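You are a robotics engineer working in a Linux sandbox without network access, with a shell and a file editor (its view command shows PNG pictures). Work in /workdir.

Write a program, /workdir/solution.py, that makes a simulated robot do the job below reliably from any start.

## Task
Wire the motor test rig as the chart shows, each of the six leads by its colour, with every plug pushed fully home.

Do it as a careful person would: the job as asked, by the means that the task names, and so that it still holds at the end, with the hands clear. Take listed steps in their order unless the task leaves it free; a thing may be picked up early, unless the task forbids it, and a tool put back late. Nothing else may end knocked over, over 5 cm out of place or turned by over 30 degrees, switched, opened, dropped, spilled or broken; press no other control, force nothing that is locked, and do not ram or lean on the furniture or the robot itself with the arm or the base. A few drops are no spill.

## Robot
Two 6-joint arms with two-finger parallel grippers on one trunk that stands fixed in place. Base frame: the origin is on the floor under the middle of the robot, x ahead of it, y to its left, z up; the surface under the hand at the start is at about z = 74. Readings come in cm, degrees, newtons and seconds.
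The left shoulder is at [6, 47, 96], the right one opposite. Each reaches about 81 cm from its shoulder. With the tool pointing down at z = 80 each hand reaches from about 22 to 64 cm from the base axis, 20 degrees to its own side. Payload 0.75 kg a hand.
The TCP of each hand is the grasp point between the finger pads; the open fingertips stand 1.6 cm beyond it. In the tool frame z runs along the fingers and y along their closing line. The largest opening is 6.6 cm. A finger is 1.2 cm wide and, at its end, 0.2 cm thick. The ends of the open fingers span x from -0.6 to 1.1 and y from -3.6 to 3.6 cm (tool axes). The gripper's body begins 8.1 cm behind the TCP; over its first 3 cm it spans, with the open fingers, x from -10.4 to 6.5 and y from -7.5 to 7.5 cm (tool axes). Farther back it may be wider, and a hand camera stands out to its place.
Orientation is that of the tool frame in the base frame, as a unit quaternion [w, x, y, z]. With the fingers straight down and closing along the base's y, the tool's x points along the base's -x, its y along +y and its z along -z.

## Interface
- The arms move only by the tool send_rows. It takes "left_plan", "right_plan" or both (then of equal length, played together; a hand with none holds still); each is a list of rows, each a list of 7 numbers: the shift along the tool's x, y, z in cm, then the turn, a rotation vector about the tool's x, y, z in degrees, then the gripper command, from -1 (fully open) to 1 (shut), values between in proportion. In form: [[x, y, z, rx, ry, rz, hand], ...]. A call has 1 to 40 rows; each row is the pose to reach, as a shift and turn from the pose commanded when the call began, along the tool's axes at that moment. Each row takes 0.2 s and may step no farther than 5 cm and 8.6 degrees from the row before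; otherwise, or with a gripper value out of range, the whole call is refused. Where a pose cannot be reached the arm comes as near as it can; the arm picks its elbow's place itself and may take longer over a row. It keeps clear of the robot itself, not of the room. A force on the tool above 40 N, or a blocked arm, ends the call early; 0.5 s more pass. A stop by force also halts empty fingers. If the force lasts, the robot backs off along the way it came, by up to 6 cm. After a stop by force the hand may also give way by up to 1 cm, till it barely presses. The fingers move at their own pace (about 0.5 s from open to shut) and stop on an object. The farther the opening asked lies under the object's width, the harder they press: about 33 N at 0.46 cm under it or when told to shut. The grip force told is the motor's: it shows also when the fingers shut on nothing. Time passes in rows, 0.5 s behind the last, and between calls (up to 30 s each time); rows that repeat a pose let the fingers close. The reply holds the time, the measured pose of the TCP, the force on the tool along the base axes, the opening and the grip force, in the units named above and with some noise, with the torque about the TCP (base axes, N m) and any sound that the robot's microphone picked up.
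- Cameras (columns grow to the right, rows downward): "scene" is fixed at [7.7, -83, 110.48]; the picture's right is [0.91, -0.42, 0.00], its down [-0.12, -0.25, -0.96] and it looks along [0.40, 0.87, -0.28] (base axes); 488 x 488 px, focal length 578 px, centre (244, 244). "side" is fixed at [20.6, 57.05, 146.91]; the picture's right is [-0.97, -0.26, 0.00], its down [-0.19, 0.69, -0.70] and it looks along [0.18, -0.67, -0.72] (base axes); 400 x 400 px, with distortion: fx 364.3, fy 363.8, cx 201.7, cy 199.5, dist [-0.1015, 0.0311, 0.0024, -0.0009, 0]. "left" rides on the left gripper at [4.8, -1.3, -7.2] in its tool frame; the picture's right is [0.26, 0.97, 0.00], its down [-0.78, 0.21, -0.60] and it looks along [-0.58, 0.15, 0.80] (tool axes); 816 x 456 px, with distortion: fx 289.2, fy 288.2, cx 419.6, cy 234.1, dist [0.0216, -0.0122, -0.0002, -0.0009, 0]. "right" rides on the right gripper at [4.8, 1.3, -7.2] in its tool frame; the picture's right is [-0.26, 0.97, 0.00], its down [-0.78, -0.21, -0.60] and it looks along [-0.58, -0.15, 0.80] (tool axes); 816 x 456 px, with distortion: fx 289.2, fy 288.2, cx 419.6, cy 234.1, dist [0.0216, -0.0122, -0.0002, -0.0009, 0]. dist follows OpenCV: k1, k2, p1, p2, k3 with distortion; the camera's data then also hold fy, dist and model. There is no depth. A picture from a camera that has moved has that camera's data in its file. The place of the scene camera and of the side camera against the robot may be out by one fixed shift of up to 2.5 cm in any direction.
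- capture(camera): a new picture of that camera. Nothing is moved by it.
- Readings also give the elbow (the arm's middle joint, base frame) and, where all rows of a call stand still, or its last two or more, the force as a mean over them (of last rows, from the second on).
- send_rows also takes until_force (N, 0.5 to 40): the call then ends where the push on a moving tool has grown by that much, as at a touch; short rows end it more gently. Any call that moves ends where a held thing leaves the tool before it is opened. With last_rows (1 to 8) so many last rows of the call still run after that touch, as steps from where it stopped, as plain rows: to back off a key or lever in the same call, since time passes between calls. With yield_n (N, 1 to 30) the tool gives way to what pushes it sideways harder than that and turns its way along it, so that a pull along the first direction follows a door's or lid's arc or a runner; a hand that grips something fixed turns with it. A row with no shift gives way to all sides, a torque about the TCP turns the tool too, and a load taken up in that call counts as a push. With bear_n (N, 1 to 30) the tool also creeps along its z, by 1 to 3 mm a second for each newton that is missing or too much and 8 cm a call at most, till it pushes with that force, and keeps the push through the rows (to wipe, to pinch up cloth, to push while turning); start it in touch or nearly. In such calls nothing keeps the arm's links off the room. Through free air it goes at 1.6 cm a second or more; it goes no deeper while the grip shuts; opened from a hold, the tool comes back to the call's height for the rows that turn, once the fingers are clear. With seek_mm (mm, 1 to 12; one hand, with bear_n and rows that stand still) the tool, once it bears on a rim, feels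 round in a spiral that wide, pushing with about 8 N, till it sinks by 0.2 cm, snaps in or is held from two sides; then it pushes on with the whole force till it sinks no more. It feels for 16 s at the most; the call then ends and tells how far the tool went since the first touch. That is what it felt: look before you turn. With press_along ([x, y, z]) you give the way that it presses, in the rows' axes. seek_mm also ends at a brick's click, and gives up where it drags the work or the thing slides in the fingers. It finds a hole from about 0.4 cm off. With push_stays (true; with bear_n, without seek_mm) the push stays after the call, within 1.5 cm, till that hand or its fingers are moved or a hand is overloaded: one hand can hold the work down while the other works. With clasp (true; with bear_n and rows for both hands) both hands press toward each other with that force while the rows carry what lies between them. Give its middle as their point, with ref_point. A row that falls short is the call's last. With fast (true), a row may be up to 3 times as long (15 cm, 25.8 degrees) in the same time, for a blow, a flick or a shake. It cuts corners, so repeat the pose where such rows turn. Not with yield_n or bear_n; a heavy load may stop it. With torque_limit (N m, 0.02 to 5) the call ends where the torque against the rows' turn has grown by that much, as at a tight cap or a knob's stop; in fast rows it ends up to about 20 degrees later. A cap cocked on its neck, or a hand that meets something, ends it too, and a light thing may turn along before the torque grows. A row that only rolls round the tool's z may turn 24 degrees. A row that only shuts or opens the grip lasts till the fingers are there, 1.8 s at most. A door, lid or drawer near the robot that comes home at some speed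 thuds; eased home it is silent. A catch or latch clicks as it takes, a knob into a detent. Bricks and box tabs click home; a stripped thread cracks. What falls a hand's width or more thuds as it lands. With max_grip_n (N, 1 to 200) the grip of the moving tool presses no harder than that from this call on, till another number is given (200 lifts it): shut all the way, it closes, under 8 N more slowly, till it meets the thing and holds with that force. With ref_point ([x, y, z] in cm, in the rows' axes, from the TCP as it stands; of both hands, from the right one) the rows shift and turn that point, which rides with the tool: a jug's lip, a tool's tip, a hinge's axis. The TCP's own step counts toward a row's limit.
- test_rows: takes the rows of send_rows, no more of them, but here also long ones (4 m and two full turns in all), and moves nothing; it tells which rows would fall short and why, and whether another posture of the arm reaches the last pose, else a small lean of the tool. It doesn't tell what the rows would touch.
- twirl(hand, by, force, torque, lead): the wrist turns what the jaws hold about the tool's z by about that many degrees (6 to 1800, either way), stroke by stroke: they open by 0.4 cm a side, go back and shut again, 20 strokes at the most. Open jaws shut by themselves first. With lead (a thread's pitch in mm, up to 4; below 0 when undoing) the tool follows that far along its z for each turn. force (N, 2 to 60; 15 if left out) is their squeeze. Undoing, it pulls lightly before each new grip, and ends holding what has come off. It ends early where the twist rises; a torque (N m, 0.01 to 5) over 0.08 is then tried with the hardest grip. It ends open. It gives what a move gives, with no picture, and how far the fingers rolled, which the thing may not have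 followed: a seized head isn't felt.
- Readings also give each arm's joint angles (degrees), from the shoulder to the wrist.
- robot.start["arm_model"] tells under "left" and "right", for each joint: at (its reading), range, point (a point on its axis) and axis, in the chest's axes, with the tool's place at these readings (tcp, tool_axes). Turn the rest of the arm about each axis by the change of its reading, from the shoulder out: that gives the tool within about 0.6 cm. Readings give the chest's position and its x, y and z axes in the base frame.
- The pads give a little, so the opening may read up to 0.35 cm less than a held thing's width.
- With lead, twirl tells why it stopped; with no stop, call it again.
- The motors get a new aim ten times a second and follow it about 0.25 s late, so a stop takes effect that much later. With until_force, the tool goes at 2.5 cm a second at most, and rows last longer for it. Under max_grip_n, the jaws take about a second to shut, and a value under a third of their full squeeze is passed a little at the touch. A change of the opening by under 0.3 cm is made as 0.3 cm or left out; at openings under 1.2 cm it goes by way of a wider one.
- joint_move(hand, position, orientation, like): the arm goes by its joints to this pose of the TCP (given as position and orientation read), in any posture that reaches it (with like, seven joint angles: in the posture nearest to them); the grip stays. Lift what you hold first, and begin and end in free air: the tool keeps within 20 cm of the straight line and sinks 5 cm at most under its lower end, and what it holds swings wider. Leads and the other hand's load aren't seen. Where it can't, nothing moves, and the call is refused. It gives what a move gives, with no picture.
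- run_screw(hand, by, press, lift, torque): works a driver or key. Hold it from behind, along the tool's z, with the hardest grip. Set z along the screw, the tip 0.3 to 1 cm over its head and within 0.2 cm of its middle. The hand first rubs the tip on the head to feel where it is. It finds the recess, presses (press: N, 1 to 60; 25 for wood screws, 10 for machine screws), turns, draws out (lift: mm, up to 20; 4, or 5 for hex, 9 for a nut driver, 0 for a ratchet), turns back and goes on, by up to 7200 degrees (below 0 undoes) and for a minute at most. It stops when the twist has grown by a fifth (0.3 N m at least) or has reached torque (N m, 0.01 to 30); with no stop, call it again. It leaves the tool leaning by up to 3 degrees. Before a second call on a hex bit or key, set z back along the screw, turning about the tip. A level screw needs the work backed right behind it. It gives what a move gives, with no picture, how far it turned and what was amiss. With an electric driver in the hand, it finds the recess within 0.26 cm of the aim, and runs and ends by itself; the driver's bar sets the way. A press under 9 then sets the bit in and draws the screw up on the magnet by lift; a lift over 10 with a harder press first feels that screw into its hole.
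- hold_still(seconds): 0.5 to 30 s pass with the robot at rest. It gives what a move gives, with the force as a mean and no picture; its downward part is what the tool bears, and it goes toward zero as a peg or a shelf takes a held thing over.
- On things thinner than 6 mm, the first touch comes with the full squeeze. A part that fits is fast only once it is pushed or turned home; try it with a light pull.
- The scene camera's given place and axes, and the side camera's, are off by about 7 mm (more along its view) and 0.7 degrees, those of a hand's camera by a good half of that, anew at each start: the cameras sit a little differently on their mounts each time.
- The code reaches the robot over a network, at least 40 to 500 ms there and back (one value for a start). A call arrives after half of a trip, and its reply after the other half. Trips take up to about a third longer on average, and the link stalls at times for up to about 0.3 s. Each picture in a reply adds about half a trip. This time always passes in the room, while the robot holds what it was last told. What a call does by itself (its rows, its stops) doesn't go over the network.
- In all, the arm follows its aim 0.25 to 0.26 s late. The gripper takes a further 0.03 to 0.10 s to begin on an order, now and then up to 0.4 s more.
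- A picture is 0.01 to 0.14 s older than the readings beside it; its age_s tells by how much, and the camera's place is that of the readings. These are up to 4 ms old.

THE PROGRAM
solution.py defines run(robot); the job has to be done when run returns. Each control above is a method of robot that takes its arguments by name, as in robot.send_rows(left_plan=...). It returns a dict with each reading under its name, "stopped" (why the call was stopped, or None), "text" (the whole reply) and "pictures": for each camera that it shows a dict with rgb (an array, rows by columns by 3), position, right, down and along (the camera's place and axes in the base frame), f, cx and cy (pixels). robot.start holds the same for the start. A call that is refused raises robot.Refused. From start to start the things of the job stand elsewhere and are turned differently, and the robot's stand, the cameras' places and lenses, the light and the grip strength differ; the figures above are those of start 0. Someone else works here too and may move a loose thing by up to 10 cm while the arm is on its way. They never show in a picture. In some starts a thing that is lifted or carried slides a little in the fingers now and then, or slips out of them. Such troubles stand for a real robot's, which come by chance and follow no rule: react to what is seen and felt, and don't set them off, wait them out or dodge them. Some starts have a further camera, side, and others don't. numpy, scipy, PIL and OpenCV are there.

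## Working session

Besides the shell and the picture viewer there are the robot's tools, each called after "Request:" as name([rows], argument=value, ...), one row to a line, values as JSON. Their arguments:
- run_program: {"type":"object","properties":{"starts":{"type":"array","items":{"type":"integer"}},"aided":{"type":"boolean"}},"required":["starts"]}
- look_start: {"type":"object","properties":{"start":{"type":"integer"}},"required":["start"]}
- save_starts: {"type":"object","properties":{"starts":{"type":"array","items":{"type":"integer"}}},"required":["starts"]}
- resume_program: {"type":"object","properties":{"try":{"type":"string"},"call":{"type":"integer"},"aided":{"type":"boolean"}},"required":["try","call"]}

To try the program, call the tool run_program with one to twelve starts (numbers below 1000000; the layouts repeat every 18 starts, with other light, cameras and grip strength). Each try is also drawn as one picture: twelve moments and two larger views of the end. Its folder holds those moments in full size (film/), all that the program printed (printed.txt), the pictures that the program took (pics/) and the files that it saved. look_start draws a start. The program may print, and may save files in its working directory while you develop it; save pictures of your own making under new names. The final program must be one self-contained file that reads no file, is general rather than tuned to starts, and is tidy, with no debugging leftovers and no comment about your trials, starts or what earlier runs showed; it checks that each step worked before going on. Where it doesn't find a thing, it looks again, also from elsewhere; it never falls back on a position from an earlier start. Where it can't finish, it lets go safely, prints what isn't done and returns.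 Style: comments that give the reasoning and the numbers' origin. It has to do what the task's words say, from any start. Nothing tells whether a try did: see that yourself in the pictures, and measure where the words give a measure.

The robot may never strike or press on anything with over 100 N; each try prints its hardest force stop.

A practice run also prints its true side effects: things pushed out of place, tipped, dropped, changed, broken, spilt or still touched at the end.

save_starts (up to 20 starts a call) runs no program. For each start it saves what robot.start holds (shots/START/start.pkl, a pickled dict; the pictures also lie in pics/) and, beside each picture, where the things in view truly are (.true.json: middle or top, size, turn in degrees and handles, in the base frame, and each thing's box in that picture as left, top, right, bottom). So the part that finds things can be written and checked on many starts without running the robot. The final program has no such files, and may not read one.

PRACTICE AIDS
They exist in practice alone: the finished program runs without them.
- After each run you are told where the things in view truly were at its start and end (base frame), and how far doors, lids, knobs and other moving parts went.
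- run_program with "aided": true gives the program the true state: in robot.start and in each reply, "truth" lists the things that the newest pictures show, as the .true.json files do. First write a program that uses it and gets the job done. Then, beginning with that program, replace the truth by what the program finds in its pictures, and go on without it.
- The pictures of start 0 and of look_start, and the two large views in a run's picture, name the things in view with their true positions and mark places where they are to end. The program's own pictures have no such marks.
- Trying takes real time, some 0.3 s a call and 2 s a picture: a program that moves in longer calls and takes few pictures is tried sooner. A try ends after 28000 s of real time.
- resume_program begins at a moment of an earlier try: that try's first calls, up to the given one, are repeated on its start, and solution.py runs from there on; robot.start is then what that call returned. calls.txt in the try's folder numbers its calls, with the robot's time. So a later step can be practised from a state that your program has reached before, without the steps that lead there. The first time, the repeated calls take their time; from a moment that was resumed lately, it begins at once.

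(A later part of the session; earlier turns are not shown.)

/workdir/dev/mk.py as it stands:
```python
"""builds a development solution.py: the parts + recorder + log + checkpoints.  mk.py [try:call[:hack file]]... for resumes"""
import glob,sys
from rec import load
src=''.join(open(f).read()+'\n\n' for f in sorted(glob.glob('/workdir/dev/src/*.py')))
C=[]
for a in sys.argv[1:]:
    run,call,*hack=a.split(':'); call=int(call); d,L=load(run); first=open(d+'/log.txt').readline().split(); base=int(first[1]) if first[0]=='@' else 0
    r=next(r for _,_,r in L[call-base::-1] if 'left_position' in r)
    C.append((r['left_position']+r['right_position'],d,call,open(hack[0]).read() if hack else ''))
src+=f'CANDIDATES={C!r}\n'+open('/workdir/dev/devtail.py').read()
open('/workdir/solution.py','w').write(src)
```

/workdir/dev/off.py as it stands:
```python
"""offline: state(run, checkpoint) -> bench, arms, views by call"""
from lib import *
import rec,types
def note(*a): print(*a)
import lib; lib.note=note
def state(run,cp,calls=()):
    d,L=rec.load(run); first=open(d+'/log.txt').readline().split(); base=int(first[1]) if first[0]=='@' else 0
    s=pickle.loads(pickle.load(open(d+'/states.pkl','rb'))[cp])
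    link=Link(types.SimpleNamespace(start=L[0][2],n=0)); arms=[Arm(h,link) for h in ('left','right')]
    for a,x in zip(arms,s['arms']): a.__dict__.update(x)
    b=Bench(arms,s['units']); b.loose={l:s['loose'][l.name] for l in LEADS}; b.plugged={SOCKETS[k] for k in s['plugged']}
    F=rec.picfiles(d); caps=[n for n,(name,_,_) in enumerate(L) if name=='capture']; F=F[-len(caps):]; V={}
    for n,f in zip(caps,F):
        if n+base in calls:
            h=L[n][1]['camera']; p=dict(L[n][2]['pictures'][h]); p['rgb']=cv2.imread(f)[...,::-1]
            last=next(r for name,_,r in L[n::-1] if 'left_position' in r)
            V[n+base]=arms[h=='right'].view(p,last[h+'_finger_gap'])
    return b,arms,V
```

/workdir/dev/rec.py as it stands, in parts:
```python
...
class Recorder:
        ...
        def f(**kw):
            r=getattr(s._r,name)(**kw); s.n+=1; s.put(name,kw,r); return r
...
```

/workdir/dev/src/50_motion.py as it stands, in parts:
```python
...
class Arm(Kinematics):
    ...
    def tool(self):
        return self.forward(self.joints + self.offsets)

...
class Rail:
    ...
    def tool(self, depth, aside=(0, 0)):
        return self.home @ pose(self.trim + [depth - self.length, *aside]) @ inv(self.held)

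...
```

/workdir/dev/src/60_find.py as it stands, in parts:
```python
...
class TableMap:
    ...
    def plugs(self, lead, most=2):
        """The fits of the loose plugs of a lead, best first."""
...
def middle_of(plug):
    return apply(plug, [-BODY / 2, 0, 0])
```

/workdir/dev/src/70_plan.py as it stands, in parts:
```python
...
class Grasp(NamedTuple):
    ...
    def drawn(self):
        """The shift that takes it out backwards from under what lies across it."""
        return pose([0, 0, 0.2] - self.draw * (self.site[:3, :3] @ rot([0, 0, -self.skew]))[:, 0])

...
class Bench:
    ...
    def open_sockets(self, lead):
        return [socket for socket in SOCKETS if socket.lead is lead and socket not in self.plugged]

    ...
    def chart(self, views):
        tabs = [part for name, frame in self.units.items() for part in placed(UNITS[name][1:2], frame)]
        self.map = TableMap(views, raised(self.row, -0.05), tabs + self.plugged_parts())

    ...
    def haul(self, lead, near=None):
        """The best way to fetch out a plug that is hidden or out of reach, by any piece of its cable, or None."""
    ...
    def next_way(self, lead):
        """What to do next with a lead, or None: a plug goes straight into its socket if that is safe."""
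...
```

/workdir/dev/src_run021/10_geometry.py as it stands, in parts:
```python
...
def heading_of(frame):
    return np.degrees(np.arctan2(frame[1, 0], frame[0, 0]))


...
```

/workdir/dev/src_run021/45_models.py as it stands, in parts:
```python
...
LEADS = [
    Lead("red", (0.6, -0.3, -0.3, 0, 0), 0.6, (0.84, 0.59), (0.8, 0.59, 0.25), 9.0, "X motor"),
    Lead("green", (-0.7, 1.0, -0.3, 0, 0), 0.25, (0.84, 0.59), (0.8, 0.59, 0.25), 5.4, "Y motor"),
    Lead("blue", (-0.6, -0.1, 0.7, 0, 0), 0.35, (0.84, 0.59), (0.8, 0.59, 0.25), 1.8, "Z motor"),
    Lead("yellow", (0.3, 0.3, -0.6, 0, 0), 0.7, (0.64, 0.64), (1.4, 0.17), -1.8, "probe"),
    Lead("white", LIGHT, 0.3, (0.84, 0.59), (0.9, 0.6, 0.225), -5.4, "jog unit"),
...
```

```bash
cd /workdir/dev; export OMP_NUM_THREADS=1; cat > pl4.py <<'E'
from off import *
import time
def show(run,cp,w,t): print(run,cp,w and (middle_of(w.grasp.plug),w.socket and w.socket.unit,w.arm.hand,w.pitch,'back',w.grasp.back,'skew',round(w.grasp.skew),round(w.grasp.opening,1),'risk',round(w.grasp.risk,2),'skims'*w.grasp.skims,'draw',round(w.grasp.draw,1),w.grasp.drawn[:2,3],'cost',round(w.cost),None if w.spot is None else (w.spot[:2,3],round(heading_of(w.spot)))),round(time.time()-t,1))
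for run,cp,name,n in (('021_start69',85,'blue',4),('021_start85',92,'red',4),('021_start67',97,'red',4),('021_start78',301,'white',7),('021_start78',357,'white',4),('021_start72',204,'yellow',4),('021_start72',233,'yellow',7),('021_start75',205,'green',4),('021_start69',285,'yellow',60),('021_start85',156,'green',12)):
    b,arms,V=state(run,cp,range(cp,cp+n)); lead=next(l for l in LEADS if l.name==name); vs=[v for v in V.values() if v.tool[2,3]>84]
    b.chart(vs); b.loose[lead]=[f.frame for f in b.map.plugs(lead,len(b.open_sockets(lead)))]; t=time.time(); show(run,cp,b.next_way(lead),t)
    t=time.time(); show('   haul',cp,b.haul(lead),t)
E
python pl4.py
```

```text
021_start69 85 (array([43.87, -4.46, 74.51]), None, 'right', 20, 'back', 1.45, 'skew', 0, np.float64(2.7), 'risk', np.float32(0.09), 'skims', 'draw', 0, array([0., 0.]), 'cost', 20, (array([44.85,  0.8 ]), 25)) 1.7
   haul 85 (array([ 35.52, -11.78,  73.95]), None, 'right', 10, 'back', 8.6, 'skew', 148, 1.6, 'risk', np.float32(0.0), '', 'draw', np.float64(5.1), array([3.97, 3.23]), 'cost', 55, None) 0.1
021_start85 92 (array([37.33,  9.29, 73.91]), None, 'left', 10, 'back', 5.1, 'skew', 0, 1.3, 'risk', np.float32(0.01), '', 'draw', 0, array([0., 0.]), 'cost', 17, (array([45.14, 10.08]), 13)) 3.4
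   haul 92 (array([32.67,  0.62, 73.35]), None, 'left', 10, 'back', 8.6, 'skew', 22, 1.6, 'risk', np.float32(0.0), '', 'draw', 8, array([-8.  , -0.01]), 'cost', 54, None) 0.1
021_start67 97 (array([37.35,  9.26, 73.84]), None, 'left', 10, 'back', 5.6, 'skew', 0, 1.3, 'risk', np.float32(0.0), '', 'draw', 0, array([0., 0.]), 'cost', 17, (array([45.13, 10.03]), 13)) 3.3
   haul 97 (array([32.68,  0.56, 73.3 ]), None, 'left', 10, 'back', 8.6, 'skew', 22, 1.6, 'risk', np.float32(0.0), '', 'draw', 8, array([-8.  , -0.02]), 'cost', 54, None) 0.1
021_start78 301 (array([ 44.43, -31.86,  74.56]), None, 'right', 10, 'back', 1.0, 'skew', 0, np.float64(2.3), 'risk', np.float32(0.1), '', 'draw', 0, array([0., 0.]), 'cost', 17, (array([ 43.77, -26.19]), 22)) 7.0
   haul 301 (array([ 41.81, -32.53,  73.95]), None, 'right', 10, 'back', 8.6, 'skew', 8, 1.6, 'risk', np.float32(0.3), '', 'draw', 8, array([-8.  ,  0.03]), 'cost', 52, None) 0.1
021_start78 357 (array([ 48.21, -35.79,  74.49]), None, 'right', 10, 'back', 10.1, 'skew', 0, 1.6, 'risk', np.float32(0.73), '', 'draw', 7, array([-6.42,  2.79]), 'cost', 62, None) 2.3
   haul 357 (array([ 38.9 , -32.64,  73.95]), None, 'right', 10, 'back', 8.6, 'skew', 47, 1.6, 'risk', np.float32(0.73), '', 'draw', 8, array([-2.83,  7.48]), 'cost', 72, None) 0.1
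021_start72 204 (array([44.28, -6.35, 74.43]), 'driver', 'right', 25, 'back', 1.45, 'skew', 12, np.float64(2.6), 'risk', np.float32(0.0), '', 'draw', 0, array([0., 0.]), 'cost', 5, None) 0.1
   haul 204 (array([43.31, -4.51, 73.84]), None, 'right', 10, 'back', 8.6, 'skew', -53, 1.6, 'risk', np.float32(0.0), '', 'draw', 8, array([-8.  , -0.11]), 'cost', 40, None) 0.1
021_start72 233 (array([49.64, -6.  , 74.59]), None, 'left', 10, 'back', 11.1, 'skew', 0, 1.6, 'risk', np.float32(0.0), '', 'draw', 7, array([-6.25,  3.16]), 'cost', 33, None) 3.4
   haul 233 (array([ 42.21, -12.4 ,  73.84]), None, 'right', 10, 'back', 8.6, 'skew', -134, 1.6, 'risk', np.float32(0.0), '', 'draw', 8, array([-3.18, -7.34]), 'cost', 41, None) 0.1Traceback (most recent call last):
  File "/workdir/dev/pl4.py", line 6, in <module>
    b.chart(vs); b.loose[lead]=[f.frame for f in b.map.plugs(lead,len(b.open_sockets(lead)))]; t=time.time(); show(run,cp,b.next_way(lead),t)
    ~~~~~~~^^^^
  File "/workdir/dev/src/70_plan.py", line 143, in chart
    self.map = TableMap(views, raised(self.row, -0.05), tabs + self.plugged_parts())
               ~~~~~~~~^^^^^^^^^^^^^^^^^^^^^^^^^^^^^^^^^^^^^^^^^^^^^^^^^^^^^^^^^^^^^
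  File "/workdir/dev/src/60_find.py", line 86, in __init__
    self.points = map_points((row[0, 3] - 34, min(sides) - 24), (row[0, 3] + 4, max(sides) + 24), self.level + 0.7)
                                              ~~~^^^^^^^
ValueError: min() iterable argument is empty
```

```bash
cd /workdir/dev; export OMP_NUM_THREADS=1; python - <<'E'
s=open('pl4.py').read()
a=s.index("(('021_start69',85"); b=s.index("):\n    b,arms")
open('pl4.py','w').write(s[:a]+"(('021_start75',205,'green',8),('021_start69',285,'yellow',60),('021_start85',156,'green',12)"+s[b:])
E
python pl4.py; python mk.py 021_start69:85 021_start85:92
```

```text
021_start75 205 (array([40.67, -8.36, 74.52]), None, 'right', 20, 'back', 1.0, 'skew', 0, np.float64(2.7), 'risk', np.float32(0.0), '', 'draw', 0, array([0., 0.]), 'cost', 21, (array([37.56, -8.89]), -90)) 0.6
   haul 205 (array([39.9 , -0.06, 73.97]), None, 'left', 10, 'back', 8.6, 'skew', 9, 1.6, 'risk', np.float32(0.0), '', 'draw', 8, array([0.21, 8.  ]), 'cost', 49, None) 0.1
021_start69 285 None 0.0
   haul 285 (array([51.81,  4.24, 73.95]), None, 'left', 30, 'back', 8.6, 'skew', -75, 1.6, 'risk', np.float32(0.04), '', 'draw', 8, array([-4.91, -6.31]), 'cost', 37, None) 0.2
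021_start85 156 None 1.8
   haul 156 (array([52.28, 26.39, 73.35]), None, 'left', 30, 'back', 8.6, 'skew', 52, 1.6, 'risk', np.float32(0.0), '', 'draw', 8, array([-8.  , -0.01]), 'cost', 35, None) 0.1
```

```bash
cd /workdir/dev; export OMP_NUM_THREADS=1; grep "^@" /workdir/runs/021_start72/log.txt | tail -1; python mk.py 021_start69:85 021_start85:92 021_start69:285 021_start85:156 021_start75:390
```

```text
@ 425 1121 51
```

Request:
resume_program(try="021_start75", call=390)

```text
start 75: the program ran to its end; ended at 817 s after 74 calls; force stops 0; side effects: none; picture: runs/022_start75/film.png
truly, at the start (base frame, cm): red lead middle [39.4, 6.7, 74.3]; red plug middle [51.2, 9.1, 74.6], turned -92.0 degrees; red plug middle [51.0, 3.5, 74.6], turned -92.0 degrees; green lead middle [36.0, 18.7, 74.3]; green plug middle [46.1, 25.1, 74.6], turned -71.0 degrees; green plug middle [47.9, 19.8, 74.6], turned -71.0 degrees; blue lead middle [35.1, -3.4, 74.4]; blue plug middle [46.5, -0.8, 74.6], turned -90.0 degrees; blue plug middle [46.9, -4.9, 74.6], turned -85.0 degrees; yellow lead middle [38.5, -8.8, 74.3]; yellow plug middle [50.5, -11.5, 74.6], turned -115.0 degrees; yellow plug middle [48.0, -16.5, 74.6], turned -116.0 degrees; white lead middle [28.7, -27.5, 74.3]; white plug middle [40.0, -23.4, 74.6], turned -84.0 degrees; white plug middle [40.6, -29.0, 74.6], turned -84.0 degrees; black lead middle [26.2, -41.7, 74.2]
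truly, at the end (base frame, cm): red lead middle [44.2, 7.0, 75.9]; red plug middle [55.1, 15.5, 78.0], turned -90.0 degrees; red plug middle [55.1, -1.0, 78.0], turned -90.0 degrees; green lead middle [46.1, 9.6, 76.8]; green plug middle [55.0, 23.5, 78.1], turned -90.0 degrees; green plug middle [55.0, -4.6, 78.1], turned -91.0 degrees; blue lead middle [44.1, -0.4, 75.9]; blue plug middle [55.1, 7.5, 77.9], turned -89.0 degrees; blue plug middle [55.1, -8.2, 77.9], turned -90.0 degrees; yellow lead middle [44.1, -19.3, 75.9]; yellow plug middle [55.4, -11.8, 78.0], turned -90.0 degrees; yellow plug middle [55.3, -27.0, 78.0], turned -90.0 degrees; white lead middle [44.6, -25.7, 76.0]; white plug middle [55.1, -15.4, 78.0], turned -90.0 degrees; white plug middle [55.1, -35.5, 78.0], turned -91.0 degrees; black lead middle [45.7, -32.2, 76.4]
```

Request:
resume_program(try="021_start69", call=285)

```text
start 69: the program ran to its end; ended at 1230 s after 404 calls; force stops 0; side effects: none; picture: runs/023_start69/film.png
truly, at the start (base frame, cm): red lead middle [36.8, 7.9, 74.3]; red plug middle [48.7, 9.2, 74.6], turned -97.0 degrees; red plug middle [48.0, 3.7, 74.6], turned -97.0 degrees; green lead middle [29.9, 23.8, 74.3]; green plug middle [41.8, 22.6, 74.6], turned -109.0 degrees; green plug middle [40.0, 17.3, 74.6], turned -109.0 degrees; blue lead middle [31.7, -1.8, 74.4]; blue plug middle [43.4, -4.2, 74.6], turned -115.0 degrees; blue plug middle [41.1, -9.2, 74.6], turned -115.0 degrees; yellow lead middle [38.5, -7.2, 74.3]; yellow plug middle [50.8, -7.9, 74.6], turned -107.0 degrees; yellow plug middle [49.2, -13.3, 74.6], turned -107.0 degrees; white lead middle [39.2, -29.8, 74.3]; white plug middle [49.0,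 -22.9, 74.6], turned -68.0 degrees; white plug middle [51.1, -28.0, 74.6], turned -68.0 degrees; black lead middle [34.6, -43.6, 74.3]
truly, at the end (base frame, cm): red lead middle [44.3, 7.4, 75.8]; red plug middle [55.1, 15.5, 78.0], turned -90.0 degrees; red plug middle [55.1, -1.0, 78.0], turned -90.0 degrees; green lead middle [46.1, 9.6, 76.6]; green plug middle [55.1, 23.5, 78.0], turned -89.0 degrees; green plug middle [55.1, -4.5, 78.0], turned -91.0 degrees; blue lead middle [46.6, -5.4, 76.4]; blue plug middle [55.1, 7.5, 77.9], turned -89.0 degrees; blue plug middle [55.1, -8.1, 78.0], turned -92.0 degrees; yellow lead middle [46.3, -17.7, 76.3]; yellow plug middle [55.4, -27.0, 78.0], turned -90.0 degrees; yellow plug middle [55.4, -11.8, 78.0], turned -90.0 degrees; white lead middle [44.6, -25.6, 75.8]; white plug middle [55.1, -15.4, 78.0], turned -89.0 degrees; white plug middle [55.1, -35.5, 78.0], turned -90.0 degrees; black lead middle [45.8, -32.3, 76.2]
```

```bash
cd /workdir/dev; export OMP_NUM_THREADS=1; ls /workdir/runs | tail -4; python lg.py 022_start75 | cut -c1-900; echo; python lg.py 023_start69 | cut -c1-700
```

```text
021_start81
021_start85
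022_start75
023_start69
@390
@390 s0.78 blas:0.63/0.02 s0.72 whij:0.86/-0.0 s0.74 yelp:0.96/-0.04 s0.56 blad:0.6/0.06 s0.67 whid:0.91/-0.01 s0.69 yeld:0.97/-0.02 s0.81 blud:0.96/-0.16 s0.86 gred:0.96/-0.07 s0.88 redd:0.97/-0.01 s0.69 bluZ:0.96/-0.02 s0.69 redX:0.95/0.01 s0.68 greY:0.92/-0.11 s0.78 blud:0.97/-0.1... reseat blue driver 1.6 14:0.76 s0.86 greY:0.93/-0.04... reseat green Y motor 1.6 14:0.79
@437 s0.79 blas:0.63/0.01 s0.73 whij:0.84/-0.01 s0.75 yelp:0.97/-0.03 s0.59 blad:0.71/0.05 s0.68 whid:0.89/-0.01 s0.7 yeld:0.97/-0.02 s0.82 blud:0.97/-0.04 s0.85 gred:0.96/-0.07 s0.88 redd:0.96/-0.01 s0.7 bluZ:0.96/-0.01 s0.68 redX:0.92/-0.02 s0.68 greY:0.92/-0.05 OPEN [] t 816.8 call 464 real 862 cpu 6 

@285
@285 M RESTATE [-0.04 -0.17  0.2   0.16  0.36  0.36]  axes: [[1.0, 0.0, 0.0], [0.0, 1.0, 0.0], [0.0, 0.0, 1.0]] yellow28
@351 white1(51,-28 22°)(49,-23 22°) | jog unit R20 | h0.97.... g1.59 i0.8 a0.82 s0.8 A.... 8:0.56 14:0.95*
@377 white1(49,-23 24°) | driver R20 | h0.97.. g1.59 i0.81 a0.8 s0.81 A. 8:0.47 14:0.9*
@397 black1(44,-36 24°)(47,-42 24°) | supply R15 o2.3 | h0.96. g1.2 i0.78 a0.63 s0.98 A... 8:0.53 14:0.96*
@418 black1(44,-36 35°) | driver R30 skew12 o2.6 | h0.89. g1.2 i0.8 a0.77 s0.86 A.. 8:0.61 14:1.09*
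@438 yellow28 | TUG R10 b8.6 skew-147.34258788415832 o1.6 covered |..... g0.21
@525 yellow9(54,1 4°) | TUG R10 b11.6 o1.6 covered |.... d0.31 g0.21
@554 yellow2(48,1 16°) | R10 b7.6 o1.3 covered STAGE [49.32 -6.22] 12 | h0.71^17... g0.21
@574 yellow1(48,-6 11°) | probe R18 o2.3 | h0.93^8 tilted 17. g1.2 i0.87 a0.82 s0.62 A.... 8:0.67 14:1.52*
@598 s0.8 blas:0.61/0.04 s0.75 whij:0.91/0.01 s0.74 yelp:0.96/0.02 s0.49 blad:0.64/0.07 s0.68 whid:0.93/-0.01 s0.68 yeld:0.98/-0.02 s0.87 blud:0.94/-0.09 s0.85 gred:0.94/-0.04 s0.89 redd:0.97/-0.01 s0.65 bluZ:0.1/-0.05 s0.69 redX:0.91/0.01 s0.68 greY:0.89/0.04 s0.78 blud:0.96/-0.08... reseat blue driver 1.62 14:0.81
@634 blue4(47,3 33°) | Z motor L35 b1.0 skew-12 o3.0 | h0.87.. g1.62 i0.73 a0.76 s0.83 A.. 8:0.34 14:0.78*
@662 s0.83 blas:0.6/0.02 s0.76 whij:0.88/0.0 s0.76 yelp:0.96/0.02 s0.51 blad:0.52/0.06 s0.71 whid:0.92/-0.01 s0.69 yeld:0.98/-0.03 s0.88 blud:0.95/-0.07 s0.87 gred:0.95/-0.06 s0.91 redd:0.97/-0.01 s0.64 bluZ:0.92/-0.01 s0.67 redX:0.91/0.01 s0.68 greY:0.87/0.04 OPEN [] t 1229.6 call 689 real 1359 cpu 82 
```

```bash
cd /workdir/dev; export OMP_NUM_THREADS=1; python mk.py; rm -rf src_run024; cp -r src src_run024
```

```text
(no output)
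```

Request:
run_program(starts=[90,108,96,114,103,121,87,105,92,99,101,89])

```text
start 90: the program ran to its end; ended at 556 s after 370 calls; force stops 0; side effects: none; picture: runs/024_start90/film.png
truly, at the start (base frame, cm): red lead middle [28.5, 16.4, 74.3]; red plug middle [40.5, 16.6, 74.6], turned -103.0 degrees; red plug middle [39.3, 11.1, 74.6], turned -103.0 degrees; green lead middle [31.8, 25.3, 74.3]; green plug middle [43.6, 27.2, 74.6], turned -94.0 degrees; green plug middle [43.2, 21.6, 74.6], turned -94.0 degrees; blue lead middle [34.4, -3.6, 74.5]; blue plug middle [43.2, 4.6, 74.6], turned -64.0 degrees; blue plug middle [45.7, -0.1, 74.6], turned -57.0 degrees; yellow lead middle [33.6, -7.5, 74.5]; yellow plug middle [46.1, -9.4, 74.6], turned -112.0 degrees; yellow plug middle [43.0, -14.6, 74.6], turned -108.0 degrees; white lead middle [32.7, -15.5, 74.3]; white plug middle [43.7, -20.1, 74.6], turned -126.0 degrees; white plug middle [40.4, -24.6, 74.6], turned -126.0 degrees; black lead middle [32.4, -33.3, 74.3]
truly, at the end (base frame, cm): red lead middle [39.2, 12.2, 76.1]; red plug middle [50.1, 20.5, 78.0], turned -89.0 degrees; red plug middle [50.1, 4.0, 78.0], turned -91.0 degrees; green lead middle [41.1, 14.4, 76.9]; green plug middle [50.1, 28.5, 78.0], turned -89.0 degrees; green plug middle [50.0, 0.4, 78.1], turned -90.0 degrees; blue lead middle [41.5, -0.3, 76.0]; blue plug middle [50.1, 12.4, 78.0], turned -88.0 degrees; blue plug middle [50.1, -3.3, 78.0], turned -88.0 degrees; yellow lead middle [41.5, -9.5, 76.1]; yellow plug middle [50.4, -6.8, 78.0], turned -90.0 degrees; yellow plug middle [50.4, -22.0, 78.0], turned -90.0 degrees; white lead middle [39.6, -20.5, 75.9]; white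 plug middle [50.1, -10.4, 78.0], turned -89.0 degrees; white plug middle [50.1, -30.5, 78.0], turned -90.0 degrees; black lead middle [40.8, -27.1, 76.2]

start 108: the program ran to its end; ended at 1837 s after 967 calls; force stops 0; side effects: none; picture: runs/024_start108/film.png
truly, at the start (base frame, cm): red lead middle [28.5, 16.4, 74.3]; red plug middle [40.5, 16.6, 74.6], turned -103.0 degrees; red plug middle [39.3, 11.1, 74.6], turned -103.0 degrees; green lead middle [31.8, 25.3, 74.3]; green plug middle [43.6, 27.2, 74.6], turned -94.0 degrees; green plug middle [43.2, 21.6, 74.6], turned -94.0 degrees; blue lead middle [34.4, -3.6, 74.5]; blue plug middle [43.2, 4.6, 74.6], turned -64.0 degrees; blue plug middle [45.7, -0.1, 74.6], turned -57.0 degrees; yellow lead middle [33.6, -7.5, 74.5]; yellow plug middle [46.1, -9.4, 74.6], turned -112.0 degrees; yellow plug middle [43.0, -14.6, 74.6], turned -108.0 degrees; white lead middle [32.7, -15.5, 74.3]; white plug middle [43.7, -20.1, 74.6], turned -126.0 degrees; white plug middle [40.4, -24.6, 74.6], turned -126.0 degrees; black lead middle [32.4, -33.3, 74.3]
truly, at the end (base frame, cm): red lead middle [39.2, 12.6, 75.7]; red plug middle [50.1, 20.5, 77.9], turned -89.0 degrees; red plug middle [50.0, 4.1, 77.9], turned -93.0 degrees; green lead middle [39.5, 15.0, 76.3]; green plug middle [50.0, 28.5, 78.0], turned -91.0 degrees; green plug middle [43.6, -2.1, 75.2], turned -136.0 degrees; blue lead middle [41.4, 0.6, 76.1]; blue plug middle [50.1, 12.4, 78.0], turned -88.0 degrees; blue plug middle [50.1, -3.2, 77.9], turned -90.0 degrees; yellow lead middle [42.2, -9.1, 76.4]; yellow plug middle [50.4, -6.8, 78.0], turned -91.0 degrees; yellow plug middle [50.4, -22.0,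 78.0], turned -90.0 degrees; white lead middle [39.6, -20.5, 75.9]; white plug middle [50.1, -10.4, 77.9], turned -89.0 degrees; white plug middle [50.1, -30.5, 78.0], turned -91.0 degrees; black lead middle [40.8, -27.2, 76.3]
Not done: the green lead is not fully home in the driver.

start 96: the program ran to its end; ended at 2036 s after 1232 calls; force stops 1, the hardest at 40 N; side effects: none; picture: runs/024_start96/film.png
truly, at the start (base frame, cm): red lead middle [33.7, 1.9, 74.3]; red plug middle [45.6, 1.0, 74.6], turned -108.0 degrees; red plug middle [43.9, -4.3, 74.6], turned -108.0 degrees; green lead middle [35.0, 19.1, 74.3]; green plug middle [46.7, 17.0, 74.6], turned -113.0 degrees; green plug middle [44.5, 11.8, 74.6], turned -113.0 degrees; blue lead middle [34.3, -14.8, 74.3]; blue plug middle [45.8, -11.6, 74.6], turned -88.0 degrees; blue plug middle [46.0, -17.2, 74.6], turned -88.0 degrees; yellow lead middle [32.2, -26.4, 74.3]; yellow plug middle [43.8, -22.5, 74.6], turned -85.0 degrees; yellow plug middle [44.3, -28.0, 74.6], turned -85.0 degrees; white lead middle [33.9, -35.3, 75.7]; white plug middle [45.1, -32.8, 74.8], turned -150.0 degrees; white plug middle [45.4, -37.8, 74.8], turned -14.0 degrees; black lead middle [34.1, -40.3, 74.4]
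truly, at the end (base frame, cm): red lead middle [39.2, -3.6, 75.8]; red plug middle [50.1, 5.5, 77.9], turned -89.0 degrees; red plug middle [50.1, -11.0, 78.0], turned -90.0 degrees; green lead middle [41.1, -0.5, 76.5]; green plug middle [50.1, 13.5, 78.0], turned -89.0 degrees; green plug middle [50.1, -14.6, 78.0], turned -91.0 degrees; blue lead middle [39.1, -10.4, 76.0]; blue plug middle [50.1, -2.5, 78.0], turned -90.0 degrees; blue plug middle [50.1, -18.2, 78.0], turned -90.0 degrees; yellow lead middle [39.1, -29.7, 75.9]; yellow plug middle [50.4, -21.8, 78.0], turned -90.0 degrees; yellow plug middle [50.4, -37.0, 78.0], turned -90.0 degrees; white lead middle [41.2, -35.4, 76.4]; white plug middle [50.1, -25.5, 77.9], turned 93.0 degrees; white plug middle [50.1, -45.5, 78.0], turned 90.0 degrees; black lead middle [40.8, -41.7, 76.3]

start 114: the program ran to its end; ended at 771 s after 445 calls; force stops 0; side effects: none; picture: runs/024_start114/film.png
truly, at the start (base frame, cm): red lead middle [33.7, 1.9, 74.3]; red plug middle [45.6, 1.0, 74.6], turned -108.0 degrees; red plug middle [43.9, -4.3, 74.6], turned -108.0 degrees; green lead middle [35.0, 19.1, 74.3]; green plug middle [46.7, 17.0, 74.6], turned -113.0 degrees; green plug middle [44.5, 11.8, 74.6], turned -113.0 degrees; blue lead middle [34.3, -14.8, 74.3]; blue plug middle [45.8, -11.6, 74.6], turned -88.0 degrees; blue plug middle [46.0, -17.2, 74.6], turned -88.0 degrees; yellow lead middle [32.2, -26.4, 74.3]; yellow plug middle [43.8, -22.5, 74.6], turned -85.0 degrees; yellow plug middle [44.3, -28.0, 74.6], turned -85.0 degrees; white lead middle [33.9, -35.3, 75.7]; white plug middle [45.1, -32.8, 74.8], turned -150.0 degrees; white plug middle [45.4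, -37.8, 74.8], turned -14.0 degrees; black lead middle [34.1, -40.3, 74.4]
truly, at the end (base frame, cm): red lead middle [39.2, -2.7, 75.9]; red plug middle [50.1, 5.5, 78.0], turned -90.0 degrees; red plug middle [50.1, -11.0, 78.0], turned -91.0 degrees; green lead middle [41.1, -0.5, 76.6]; green plug middle [50.1, 13.5, 78.0], turned -89.0 degrees; green plug middle [50.1, -14.6, 78.0], turned -90.0 degrees; blue lead middle [39.1, -10.4, 76.0]; blue plug middle [50.1, -2.6, 78.0], turned -88.0 degrees; blue plug middle [50.1, -18.2, 78.0], turned -90.0 degrees; yellow lead middle [43.3, -34.3, 76.6]; yellow plug middle [50.4, -21.8, 78.0], turned -90.0 degrees; yellow plug middle [50.4, -37.0, 78.0], turned -89.0 degrees; white lead middle [42.4, -36.3, 76.1]; white plug middle [50.1, -25.4, 78.0], turned 91.0 degrees; white plug middle [50.1, -45.5, 78.0], turned 90.0 degrees; black lead middle [40.8, -42.2, 75.8]

start 103: the program ran to its end; ended at 831 s after 470 calls; force stops 0; side effects: none; picture: runs/024_start103/film.png
truly, at the start (base frame, cm): red lead middle [29.0, 1.4, 74.3]; red plug middle [38.1, 9.2, 74.6], turned -63.0 degrees; red plug middle [40.7, 4.2, 74.6], turned -63.0 degrees; green lead middle [39.1, 14.0, 74.3]; green plug middle [47.7, 22.0, 74.6], turned -56.0 degrees; green plug middle [50.8, 17.4, 74.6], turned -56.0 degrees; blue lead middle [36.4, 1.7, 74.7]; blue plug middle [48.1, -0.2, 74.6], turned -113.0 degrees; blue plug middle [45.9, -5.4, 74.6], turned -113.0 degrees; yellow lead middle [37.6, -11.9, 74.3]; yellow plug middle [49.6, -9.5, 74.6], turned -92.0 degrees; yellow plug middle [49.4, -15.1, 74.6], turned -92.0 degrees; white lead middle [36.6, -31.4, 74.3]; white plug middle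 [47.1, -25.6, 74.6], turned -75.0 degrees; white plug middle [48.6, -31.0, 74.6], turned -75.0 degrees; black lead middle [33.1, -45.0, 74.3]
truly, at the end (base frame, cm): red lead middle [44.3, 7.2, 75.6]; red plug middle [55.1, 15.5, 77.9], turned -89.0 degrees; red plug middle [55.1, -1.0, 78.0], turned -90.0 degrees; green lead middle [46.0, 9.6, 77.0]; green plug middle [55.1, 23.5, 78.0], turned -89.0 degrees; green plug middle [55.1, -4.6, 78.0], turned -91.0 degrees; blue lead middle [44.1, -0.1, 76.2]; blue plug middle [55.1, 7.5, 78.0], turned -90.0 degrees; blue plug middle [55.1, -8.2, 78.0], turned -90.0 degrees; yellow lead middle [44.1, -19.3, 75.9]; yellow plug middle [55.4, -11.8, 78.0], turned -90.0 degrees; yellow plug middle [55.3, -27.0, 78.0], turned -90.0 degrees; white lead middle [44.6, -25.6, 76.1]; white plug middle [55.1, -15.5, 78.0], turned -88.0 degrees; white plug middle [55.1, -35.5, 78.0], turned -90.0 degrees; black lead middle [45.7, -32.3, 76.3]

start 121: the program ran to its end; ended at 746 s after 477 calls; force stops 0; side effects: none; picture: runs/024_start121/film.png
truly, at the start (base frame, cm): red lead middle [29.0, 1.4, 74.3]; red plug middle [38.1, 9.2, 74.6], turned -63.0 degrees; red plug middle [40.7, 4.2, 74.6], turned -63.0 degrees; green lead middle [39.1, 14.0, 74.3]; green plug middle [47.7, 22.0, 74.6], turned -56.0 degrees; green plug middle [50.8, 17.4, 74.6], turned -56.0 degrees; blue lead middle [36.4, 1.7, 74.7]; blue plug middle [48.1, -0.2, 74.6], turned -113.0 degrees; blue plug middle [45.9, -5.4, 74.6], turned -113.0 degrees; yellow lead middle [37.6, -11.9, 74.3]; yellow plug middle [49.6, -9.5, 74.6], turned -92.0 degrees; yellow plug middle [49.4, -15.1, 74.6], turned -92.0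 degrees; white lead middle [36.6, -31.4, 74.3]; white plug middle [47.1, -25.6, 74.6], turned -75.0 degrees; white plug middle [48.6, -31.0, 74.6], turned -75.0 degrees; black lead middle [33.1, -45.0, 74.3]
truly, at the end (base frame, cm): red lead middle [44.3, 7.0, 75.7]; red plug middle [55.1, 15.5, 77.9], turned -89.0 degrees; red plug middle [55.1, -1.0, 78.0], turned -90.0 degrees; green lead middle [46.1, 9.6, 76.8]; green plug middle [55.1, 23.5, 78.0], turned -90.0 degrees; green plug middle [55.1, -4.6, 78.0], turned -91.0 degrees; blue lead middle [44.1, 0.0, 76.2]; blue plug middle [55.1, 7.4, 78.0], turned -88.0 degrees; blue plug middle [55.1, -8.2, 78.0], turned -90.0 degrees; yellow lead middle [44.1, -19.4, 75.9]; yellow plug middle [55.4, -11.8, 78.0], turned -90.0 degrees; yellow plug middle [55.4, -27.0, 78.0], turned -90.0 degrees; white lead middle [44.6, -25.5, 76.0]; white plug middle [55.1, -15.4, 77.9], turned -89.0 degrees; white plug middle [55.1, -35.5, 78.0], turned -91.0 degrees; black lead middle [45.8, -32.3, 76.3]

start 87: the program ran to its end; ended at 800 s after 492 calls; force stops 0; side effects: none; picture: runs/024_start87/film.png
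truly, at the start (base frame, cm): red lead middle [36.8, 7.9, 74.3]; red plug middle [48.7, 9.2, 74.6], turned -97.0 degrees; red plug middle [48.0, 3.7, 74.6], turned -97.0 degrees; green lead middle [29.9, 23.8, 74.3]; green plug middle [41.8, 22.6, 74.6], turned -109.0 degrees; green plug middle [40.0, 17.3, 74.6], turned -109.0 degrees; blue lead middle [31.7, -1.8, 74.4]; blue plug middle [43.4, -4.2, 74.6], turned -115.0 degrees; blue plug middle [41.1, -9.2, 74.6], turned -115.0 degrees; yellow lead middle [38.5, -7.2, 74.3]; yellow plug middle [50.8, -7.9, 74.6], turned -107.0 degrees; yellow plug middle [49.2, -13.3, 74.6], turned -107.0 degrees; white lead middle [39.2, -29.8, 74.3]; white plug middle [49.0, -22.9, 74.6], turned -68.0 degrees; white plug middle [51.1, -28.0, 74.6], turned -68.0 degrees; black lead middle [34.6, -43.6, 74.3]
truly, at the end (base frame, cm): red lead middle [44.2, 7.6, 75.9]; red plug middle [55.1, 15.5, 78.0], turned -90.0 degrees; red plug middle [55.1, -0.9, 78.0], turned -93.0 degrees; green lead middle [46.1, 9.5, 76.7]; green plug middle [55.1, 23.5, 78.0], turned -90.0 degrees; green plug middle [55.1, -4.6, 78.0], turned -90.0 degrees; blue lead middle [44.0, -0.3, 76.0]; blue plug middle [55.1, 7.5, 78.0], turned -89.0 degrees; blue plug middle [55.1, -8.2, 78.0], turned -91.0 degrees; yellow lead middle [44.1, -19.4, 76.0]; yellow plug middle [55.4, -11.8, 78.0], turned -90.0 degrees; yellow plug middle [55.4, -27.0, 78.0], turned -90.0 degrees; white lead middle [44.7, -25.4, 75.9]; white plug middle [55.1, -15.4, 78.0], turned -90.0 degrees; white plug middle [55.1, -35.5, 78.0], turned -90.0 degrees; black lead middle [45.8, -32.3, 76.4]

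start 105: the program ran to its end; ended at 897 s after 507 calls; force stops 0; side effects: none; picture: runs/024_start105/film.png
truly, at the start (base frame, cm): red lead middle [36.8, 7.9, 74.3]; red plug middle [48.7, 9.2, 74.6], turned -97.0 degrees; red plug middle [48.0, 3.7, 74.6], turned -97.0 degrees; green lead middle [29.9, 23.8, 74.3]; green plug middle [41.8, 22.6, 74.6], turned -109.0 degrees; green plug middle [40.0, 17.3, 74.6], turned -109.0 degrees; blue lead middle [31.7, -1.8, 74.4]; blue plug middle [43.4, -4.2, 74.6], turned -115.0 degrees; blue plug middle [41.1, -9.2, 74.6], turned -115.0 degrees; yellow lead middle [38.5, -7.2, 74.3]; yellow plug middle [50.8, -7.9, 74.6], turned -107.0 degrees; yellow plug middle [49.2, -13.3, 74.6], turned -107.0 degrees; white lead middle [39.2, -29.8, 74.3]; white plug middle [49.0, -22.9, 74.6], turned -68.0 degrees; white plug middle [51.1, -28.0, 74.6], turned -68.0 degrees; black lead middle [34.6, -43.6, 74.3]
truly, at the end (base frame, cm): red lead middle [44.2, 7.4, 75.9]; red plug middle [55.0, 15.5, 78.0], turned -88.0 degrees; red plug middle [55.1, -1.0, 78.0], turned -90.0 degrees; green lead middle [46.0, 9.4, 76.7]; green plug middle [55.1, 23.4, 78.0], turned -88.0 degrees; green plug middle [55.1, -4.6, 78.0], turned -90.0 degrees; blue lead middle [44.0, -0.4, 76.0]; blue plug middle [55.0, 7.4, 78.0], turned -87.0 degrees; blue plug middle [55.1, -8.2, 78.0], turned -91.0 degrees; yellow lead middle [44.1, -19.5, 75.9]; yellow plug middle [55.4, -11.8, 78.0], turned -90.0 degrees; yellow plug middle [55.4, -27.0, 78.0], turned -90.0 degrees; white lead middle [44.7, -25.4, 75.8]; white plug middle [55.1, -15.4, 78.0], turned -90.0 degrees; white plug middle [55.1, -35.5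, 78.0], turned -90.0 degrees; black lead middle [45.8, -32.3, 76.3]

start 92: the program ran to its end; ended at 685 s after 420 calls; force stops 0; side effects: none; picture: runs/024_start92/film.png
truly, at the start (base frame, cm): red lead middle [39.3, 4.1, 74.4]; red plug middle [50.7, 8.2, 74.6], turned -88.0 degrees; red plug middle [50.9, 2.7, 74.6], turned -88.0 degrees; green lead middle [29.0, 12.7, 74.3]; green plug middle [40.9, 13.9, 74.6], turned -98.0 degrees; green plug middle [40.2, 8.4, 74.6], turned -98.0 degrees; blue lead middle [39.4, -1.6, 74.3]; blue plug middle [51.4, -1.8, 74.6], turned -105.0 degrees; blue plug middle [50.0, -7.2, 74.6], turned -105.0 degrees; yellow lead middle [33.4, -21.6, 74.4]; yellow plug middle [43.5, -15.8, 74.6], turned -78.0 degrees; yellow plug middle [46.2, -21.0, 74.6], turned -81.0 degrees; white lead middle [33.2, -27.7, 74.3]; white plug middle [45.2, -30.7, 74.6], turned -113.0 degrees; white plug middle [42.1, -35.2, 74.6], turned -119.0 degrees; black lead middle [37.8, -48.9, 74.3]
truly, at the end (base frame, cm): red lead middle [44.2, 1.8, 75.9]; red plug middle [55.1, 10.5, 78.0], turned -90.0 degrees; red plug middle [55.1, -6.0, 78.0], turned -91.0 degrees; green lead middle [46.1, 4.5, 76.6]; green plug middle [55.1, 18.5, 78.0], turned -89.0 degrees; green plug middle [55.1, -9.6, 78.0], turned -90.0 degrees; blue lead middle [44.1, -5.3, 75.9]; blue plug middle [55.1, 2.5, 77.9], turned -90.0 degrees; blue plug middle [55.1, -13.2, 78.0], turned -90.0 degrees; yellow lead middle [44.1, -24.5, 75.9]; yellow plug middle [55.4, -16.8, 78.0], turned -90.0 degrees; yellow plug middle [55.3, -32.0, 78.0], turned -90.0 degrees; white lead middle [44.6, -30.4, 76.0]; white plug middle [55.1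, -20.4, 78.0], turned -90.0 degrees; white plug middle [55.1, -40.4, 78.0], turned -92.0 degrees; black lead middle [45.8, -37.3, 76.3]

start 99: the program ran to its end; ended at 700 s after 442 calls; force stops 0; side effects: none; picture: runs/024_start99/film.png
truly, at the start (base frame, cm): red lead middle [30.3, -0.3, 74.3]; red plug middle [41.8, 3.0, 74.6], turned -88.0 degrees; red plug middle [42.1, -2.6, 74.6], turned -88.0 degrees; green lead middle [29.2, 9.6, 74.3]; green plug middle [38.5, 17.0, 74.6], turned -65.0 degrees; green plug middle [40.9, 12.0, 74.6], turned -65.0 degrees; blue lead middle [40.0, -13.6, 74.3]; blue plug middle [50.0, -7.0, 74.6], turned -70.0 degrees; blue plug middle [51.9, -12.2, 74.6], turned -70.0 degrees; yellow lead middle [32.9, -23.4, 74.3]; yellow plug middle [44.5, -19.3, 74.6], turned -84.0 degrees; yellow plug middle [45.1, -24.9, 74.6], turned -84.0 degrees; white lead middle [37.5, -36.0, 74.3]; white plug middle [47.5, -32.5, 74.6], turned -64.0 degrees; white plug middle [49.9, -37.5, 74.6], turned -64.0 degrees; black lead middle [26.7, -41.0, 74.2]
truly, at the end (base frame, cm): red lead middle [44.2, 2.4, 75.9]; red plug middle [55.1, 10.4, 78.0], turned -89.0 degrees; red plug middle [55.1, -6.0, 78.0], turned -91.0 degrees; green lead middle [46.1, 4.5, 76.8]; green plug middle [55.1, 18.5, 78.0], turned -89.0 degrees; green plug middle [55.1, -9.6, 78.0], turned -90.0 degrees; blue lead middle [44.0, -5.6, 76.0]; blue plug middle [55.0, 2.4, 78.0], turned -86.0 degrees; blue plug middle [55.1, -13.2, 78.0], turned -91.0 degrees; yellow lead middle [44.1, -24.4, 76.0]; yellow plug middle [55.4, -16.8, 78.0], turned -90.0 degrees; yellow plug middle [55.4, -32.0, 78.0], turned -90.0 degrees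; white lead middle [45.0, -29.1, 76.1]; white plug middle [55.1, -20.4, 78.0], turned -89.0 degrees; white plug middle [55.1, -40.5, 78.0], turned -90.0 degrees; black lead middle [45.8, -37.1, 76.2]

start 101: the program ran to its end; ended at 693 s after 450 calls; force stops 0; side effects: none; picture: runs/024_start101/film.png
truly, at the start (base frame, cm): red lead middle [31.3, 3.7, 74.3]; red plug middle [39.1, 12.8, 74.6], turned -54.0 degrees; red plug middle [42.4, 8.3, 74.6], turned -56.0 degrees; green lead middle [27.7, 18.0, 74.3]; green plug middle [36.6, 26.0, 74.6], turned -61.0 degrees; green plug middle [39.3, 21.1, 74.6], turned -61.0 degrees; blue lead middle [27.2, -5.3, 74.5]; blue plug middle [38.1, 0.9, 74.6], turned -69.0 degrees; blue plug middle [37.9, -3.4, 74.6], turned -61.0 degrees; yellow lead middle [35.0, -8.1, 74.3]; yellow plug middle [47.0, -7.4, 74.6], turned -104.0 degrees; yellow plug middle [46.3, -13.0, 74.6], turned -102.0 degrees; white lead middle [28.9, -24.2, 74.3]; white plug middle [40.5, -21.0, 74.6], turned -88.0 degrees; white plug middle [40.7, -26.6, 74.6], turned -88.0 degrees; black lead middle [28.4, -36.3, 74.3]
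truly, at the end (base frame, cm): red lead middle [39.2, 12.0, 75.9]; red plug middle [50.1, 20.4, 78.0], turned -88.0 degrees; red plug middle [50.1, 4.0, 78.0], turned -90.0 degrees; green lead middle [41.0, 14.3, 76.6]; green plug middle [50.0, 28.4, 77.9], turned -87.0 degrees; green plug middle [50.1, 0.4, 78.0], turned -90.0 degrees; blue lead middle [39.1, 4.8, 76.0]; blue plug middle [50.1, 12.5, 78.0], turned -90.0 degrees; blue plug middle [50.1, -3.2, 78.0], turned -91.0 degrees; yellow lead middle [39.1, -14.2, 76.0]; yellow plug middle [50.4, -6.8, 78.0], turned -90.0 degrees; yellow plug middle [50.4, -22.0, 78.0], turned -89.0 degrees; white lead middle [39.6, -20.7, 76.1]; white plug middle [50.1, -10.5, 78.0], turned -88.0 degrees; white plug middle [50.1, -30.5, 78.0], turned -90.0 degrees; black lead middle [40.7, -27.2, 76.3]

start 89: the program ran to its end; ended at 760 s after 454 calls; force stops 0; side effects: none; picture: runs/024_start89/film.png
truly, at the start (base frame, cm): red lead middle [26.9, 12.5, 74.3]; red plug middle [38.9, 12.0, 74.6], turned -105.0 degrees; red plug middle [37.4, 6.6, 74.6], turned -107.0 degrees; green lead middle [26.7, 24.9, 74.3]; green plug middle [38.7, 23.8, 74.6], turned -109.0 degrees; green plug middle [36.9, 18.5, 74.6], turned -109.0 degrees; blue lead middle [33.5, 5.7, 74.3]; blue plug middle [45.1, 8.4, 74.6], turned -90.0 degrees; blue plug middle [45.1, 2.8, 74.6], turned -90.0 degrees; yellow lead middle [34.5, -16.0, 74.3]; yellow plug middle [46.6, -14.1, 74.6], turned -95.0 degrees; yellow plug middle [46.1, -19.7, 74.6], turned -95.0 degrees; white lead middle [28.4, -30.9, 74.3]; white plug middle [39.3, -25.9, 74.6], turned -79.0 degrees; white plug middle [40.4, -31.4, 74.6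], turned -79.0 degrees; black lead middle [31.7, -44.0, 74.3]
truly, at the end (base frame, cm): red lead middle [39.2, 7.2, 75.9]; red plug middle [50.1, 15.5, 78.0], turned -89.0 degrees; red plug middle [50.1, -1.0, 78.0], turned -90.0 degrees; green lead middle [41.0, 9.3, 76.6]; green plug middle [50.0, 23.4, 78.0], turned -87.0 degrees; green plug middle [50.1, -4.6, 78.0], turned -90.0 degrees; blue lead middle [39.1, -0.4, 75.9]; blue plug middle [50.1, 7.5, 78.0], turned -90.0 degrees; blue plug middle [50.1, -8.2, 78.0], turned -90.0 degrees; yellow lead middle [39.1, -19.3, 76.0]; yellow plug middle [50.4, -11.8, 78.0], turned -90.0 degrees; yellow plug middle [50.4, -27.0, 78.0], turned -90.0 degrees; white lead middle [39.6, -25.5, 76.1]; white plug middle [50.1, -15.4, 78.0], turned -90.0 degrees; white plug middle [50.1, -35.5, 78.0], turned -90.0 degrees; black lead middle [40.7, -32.3, 76.3]
```

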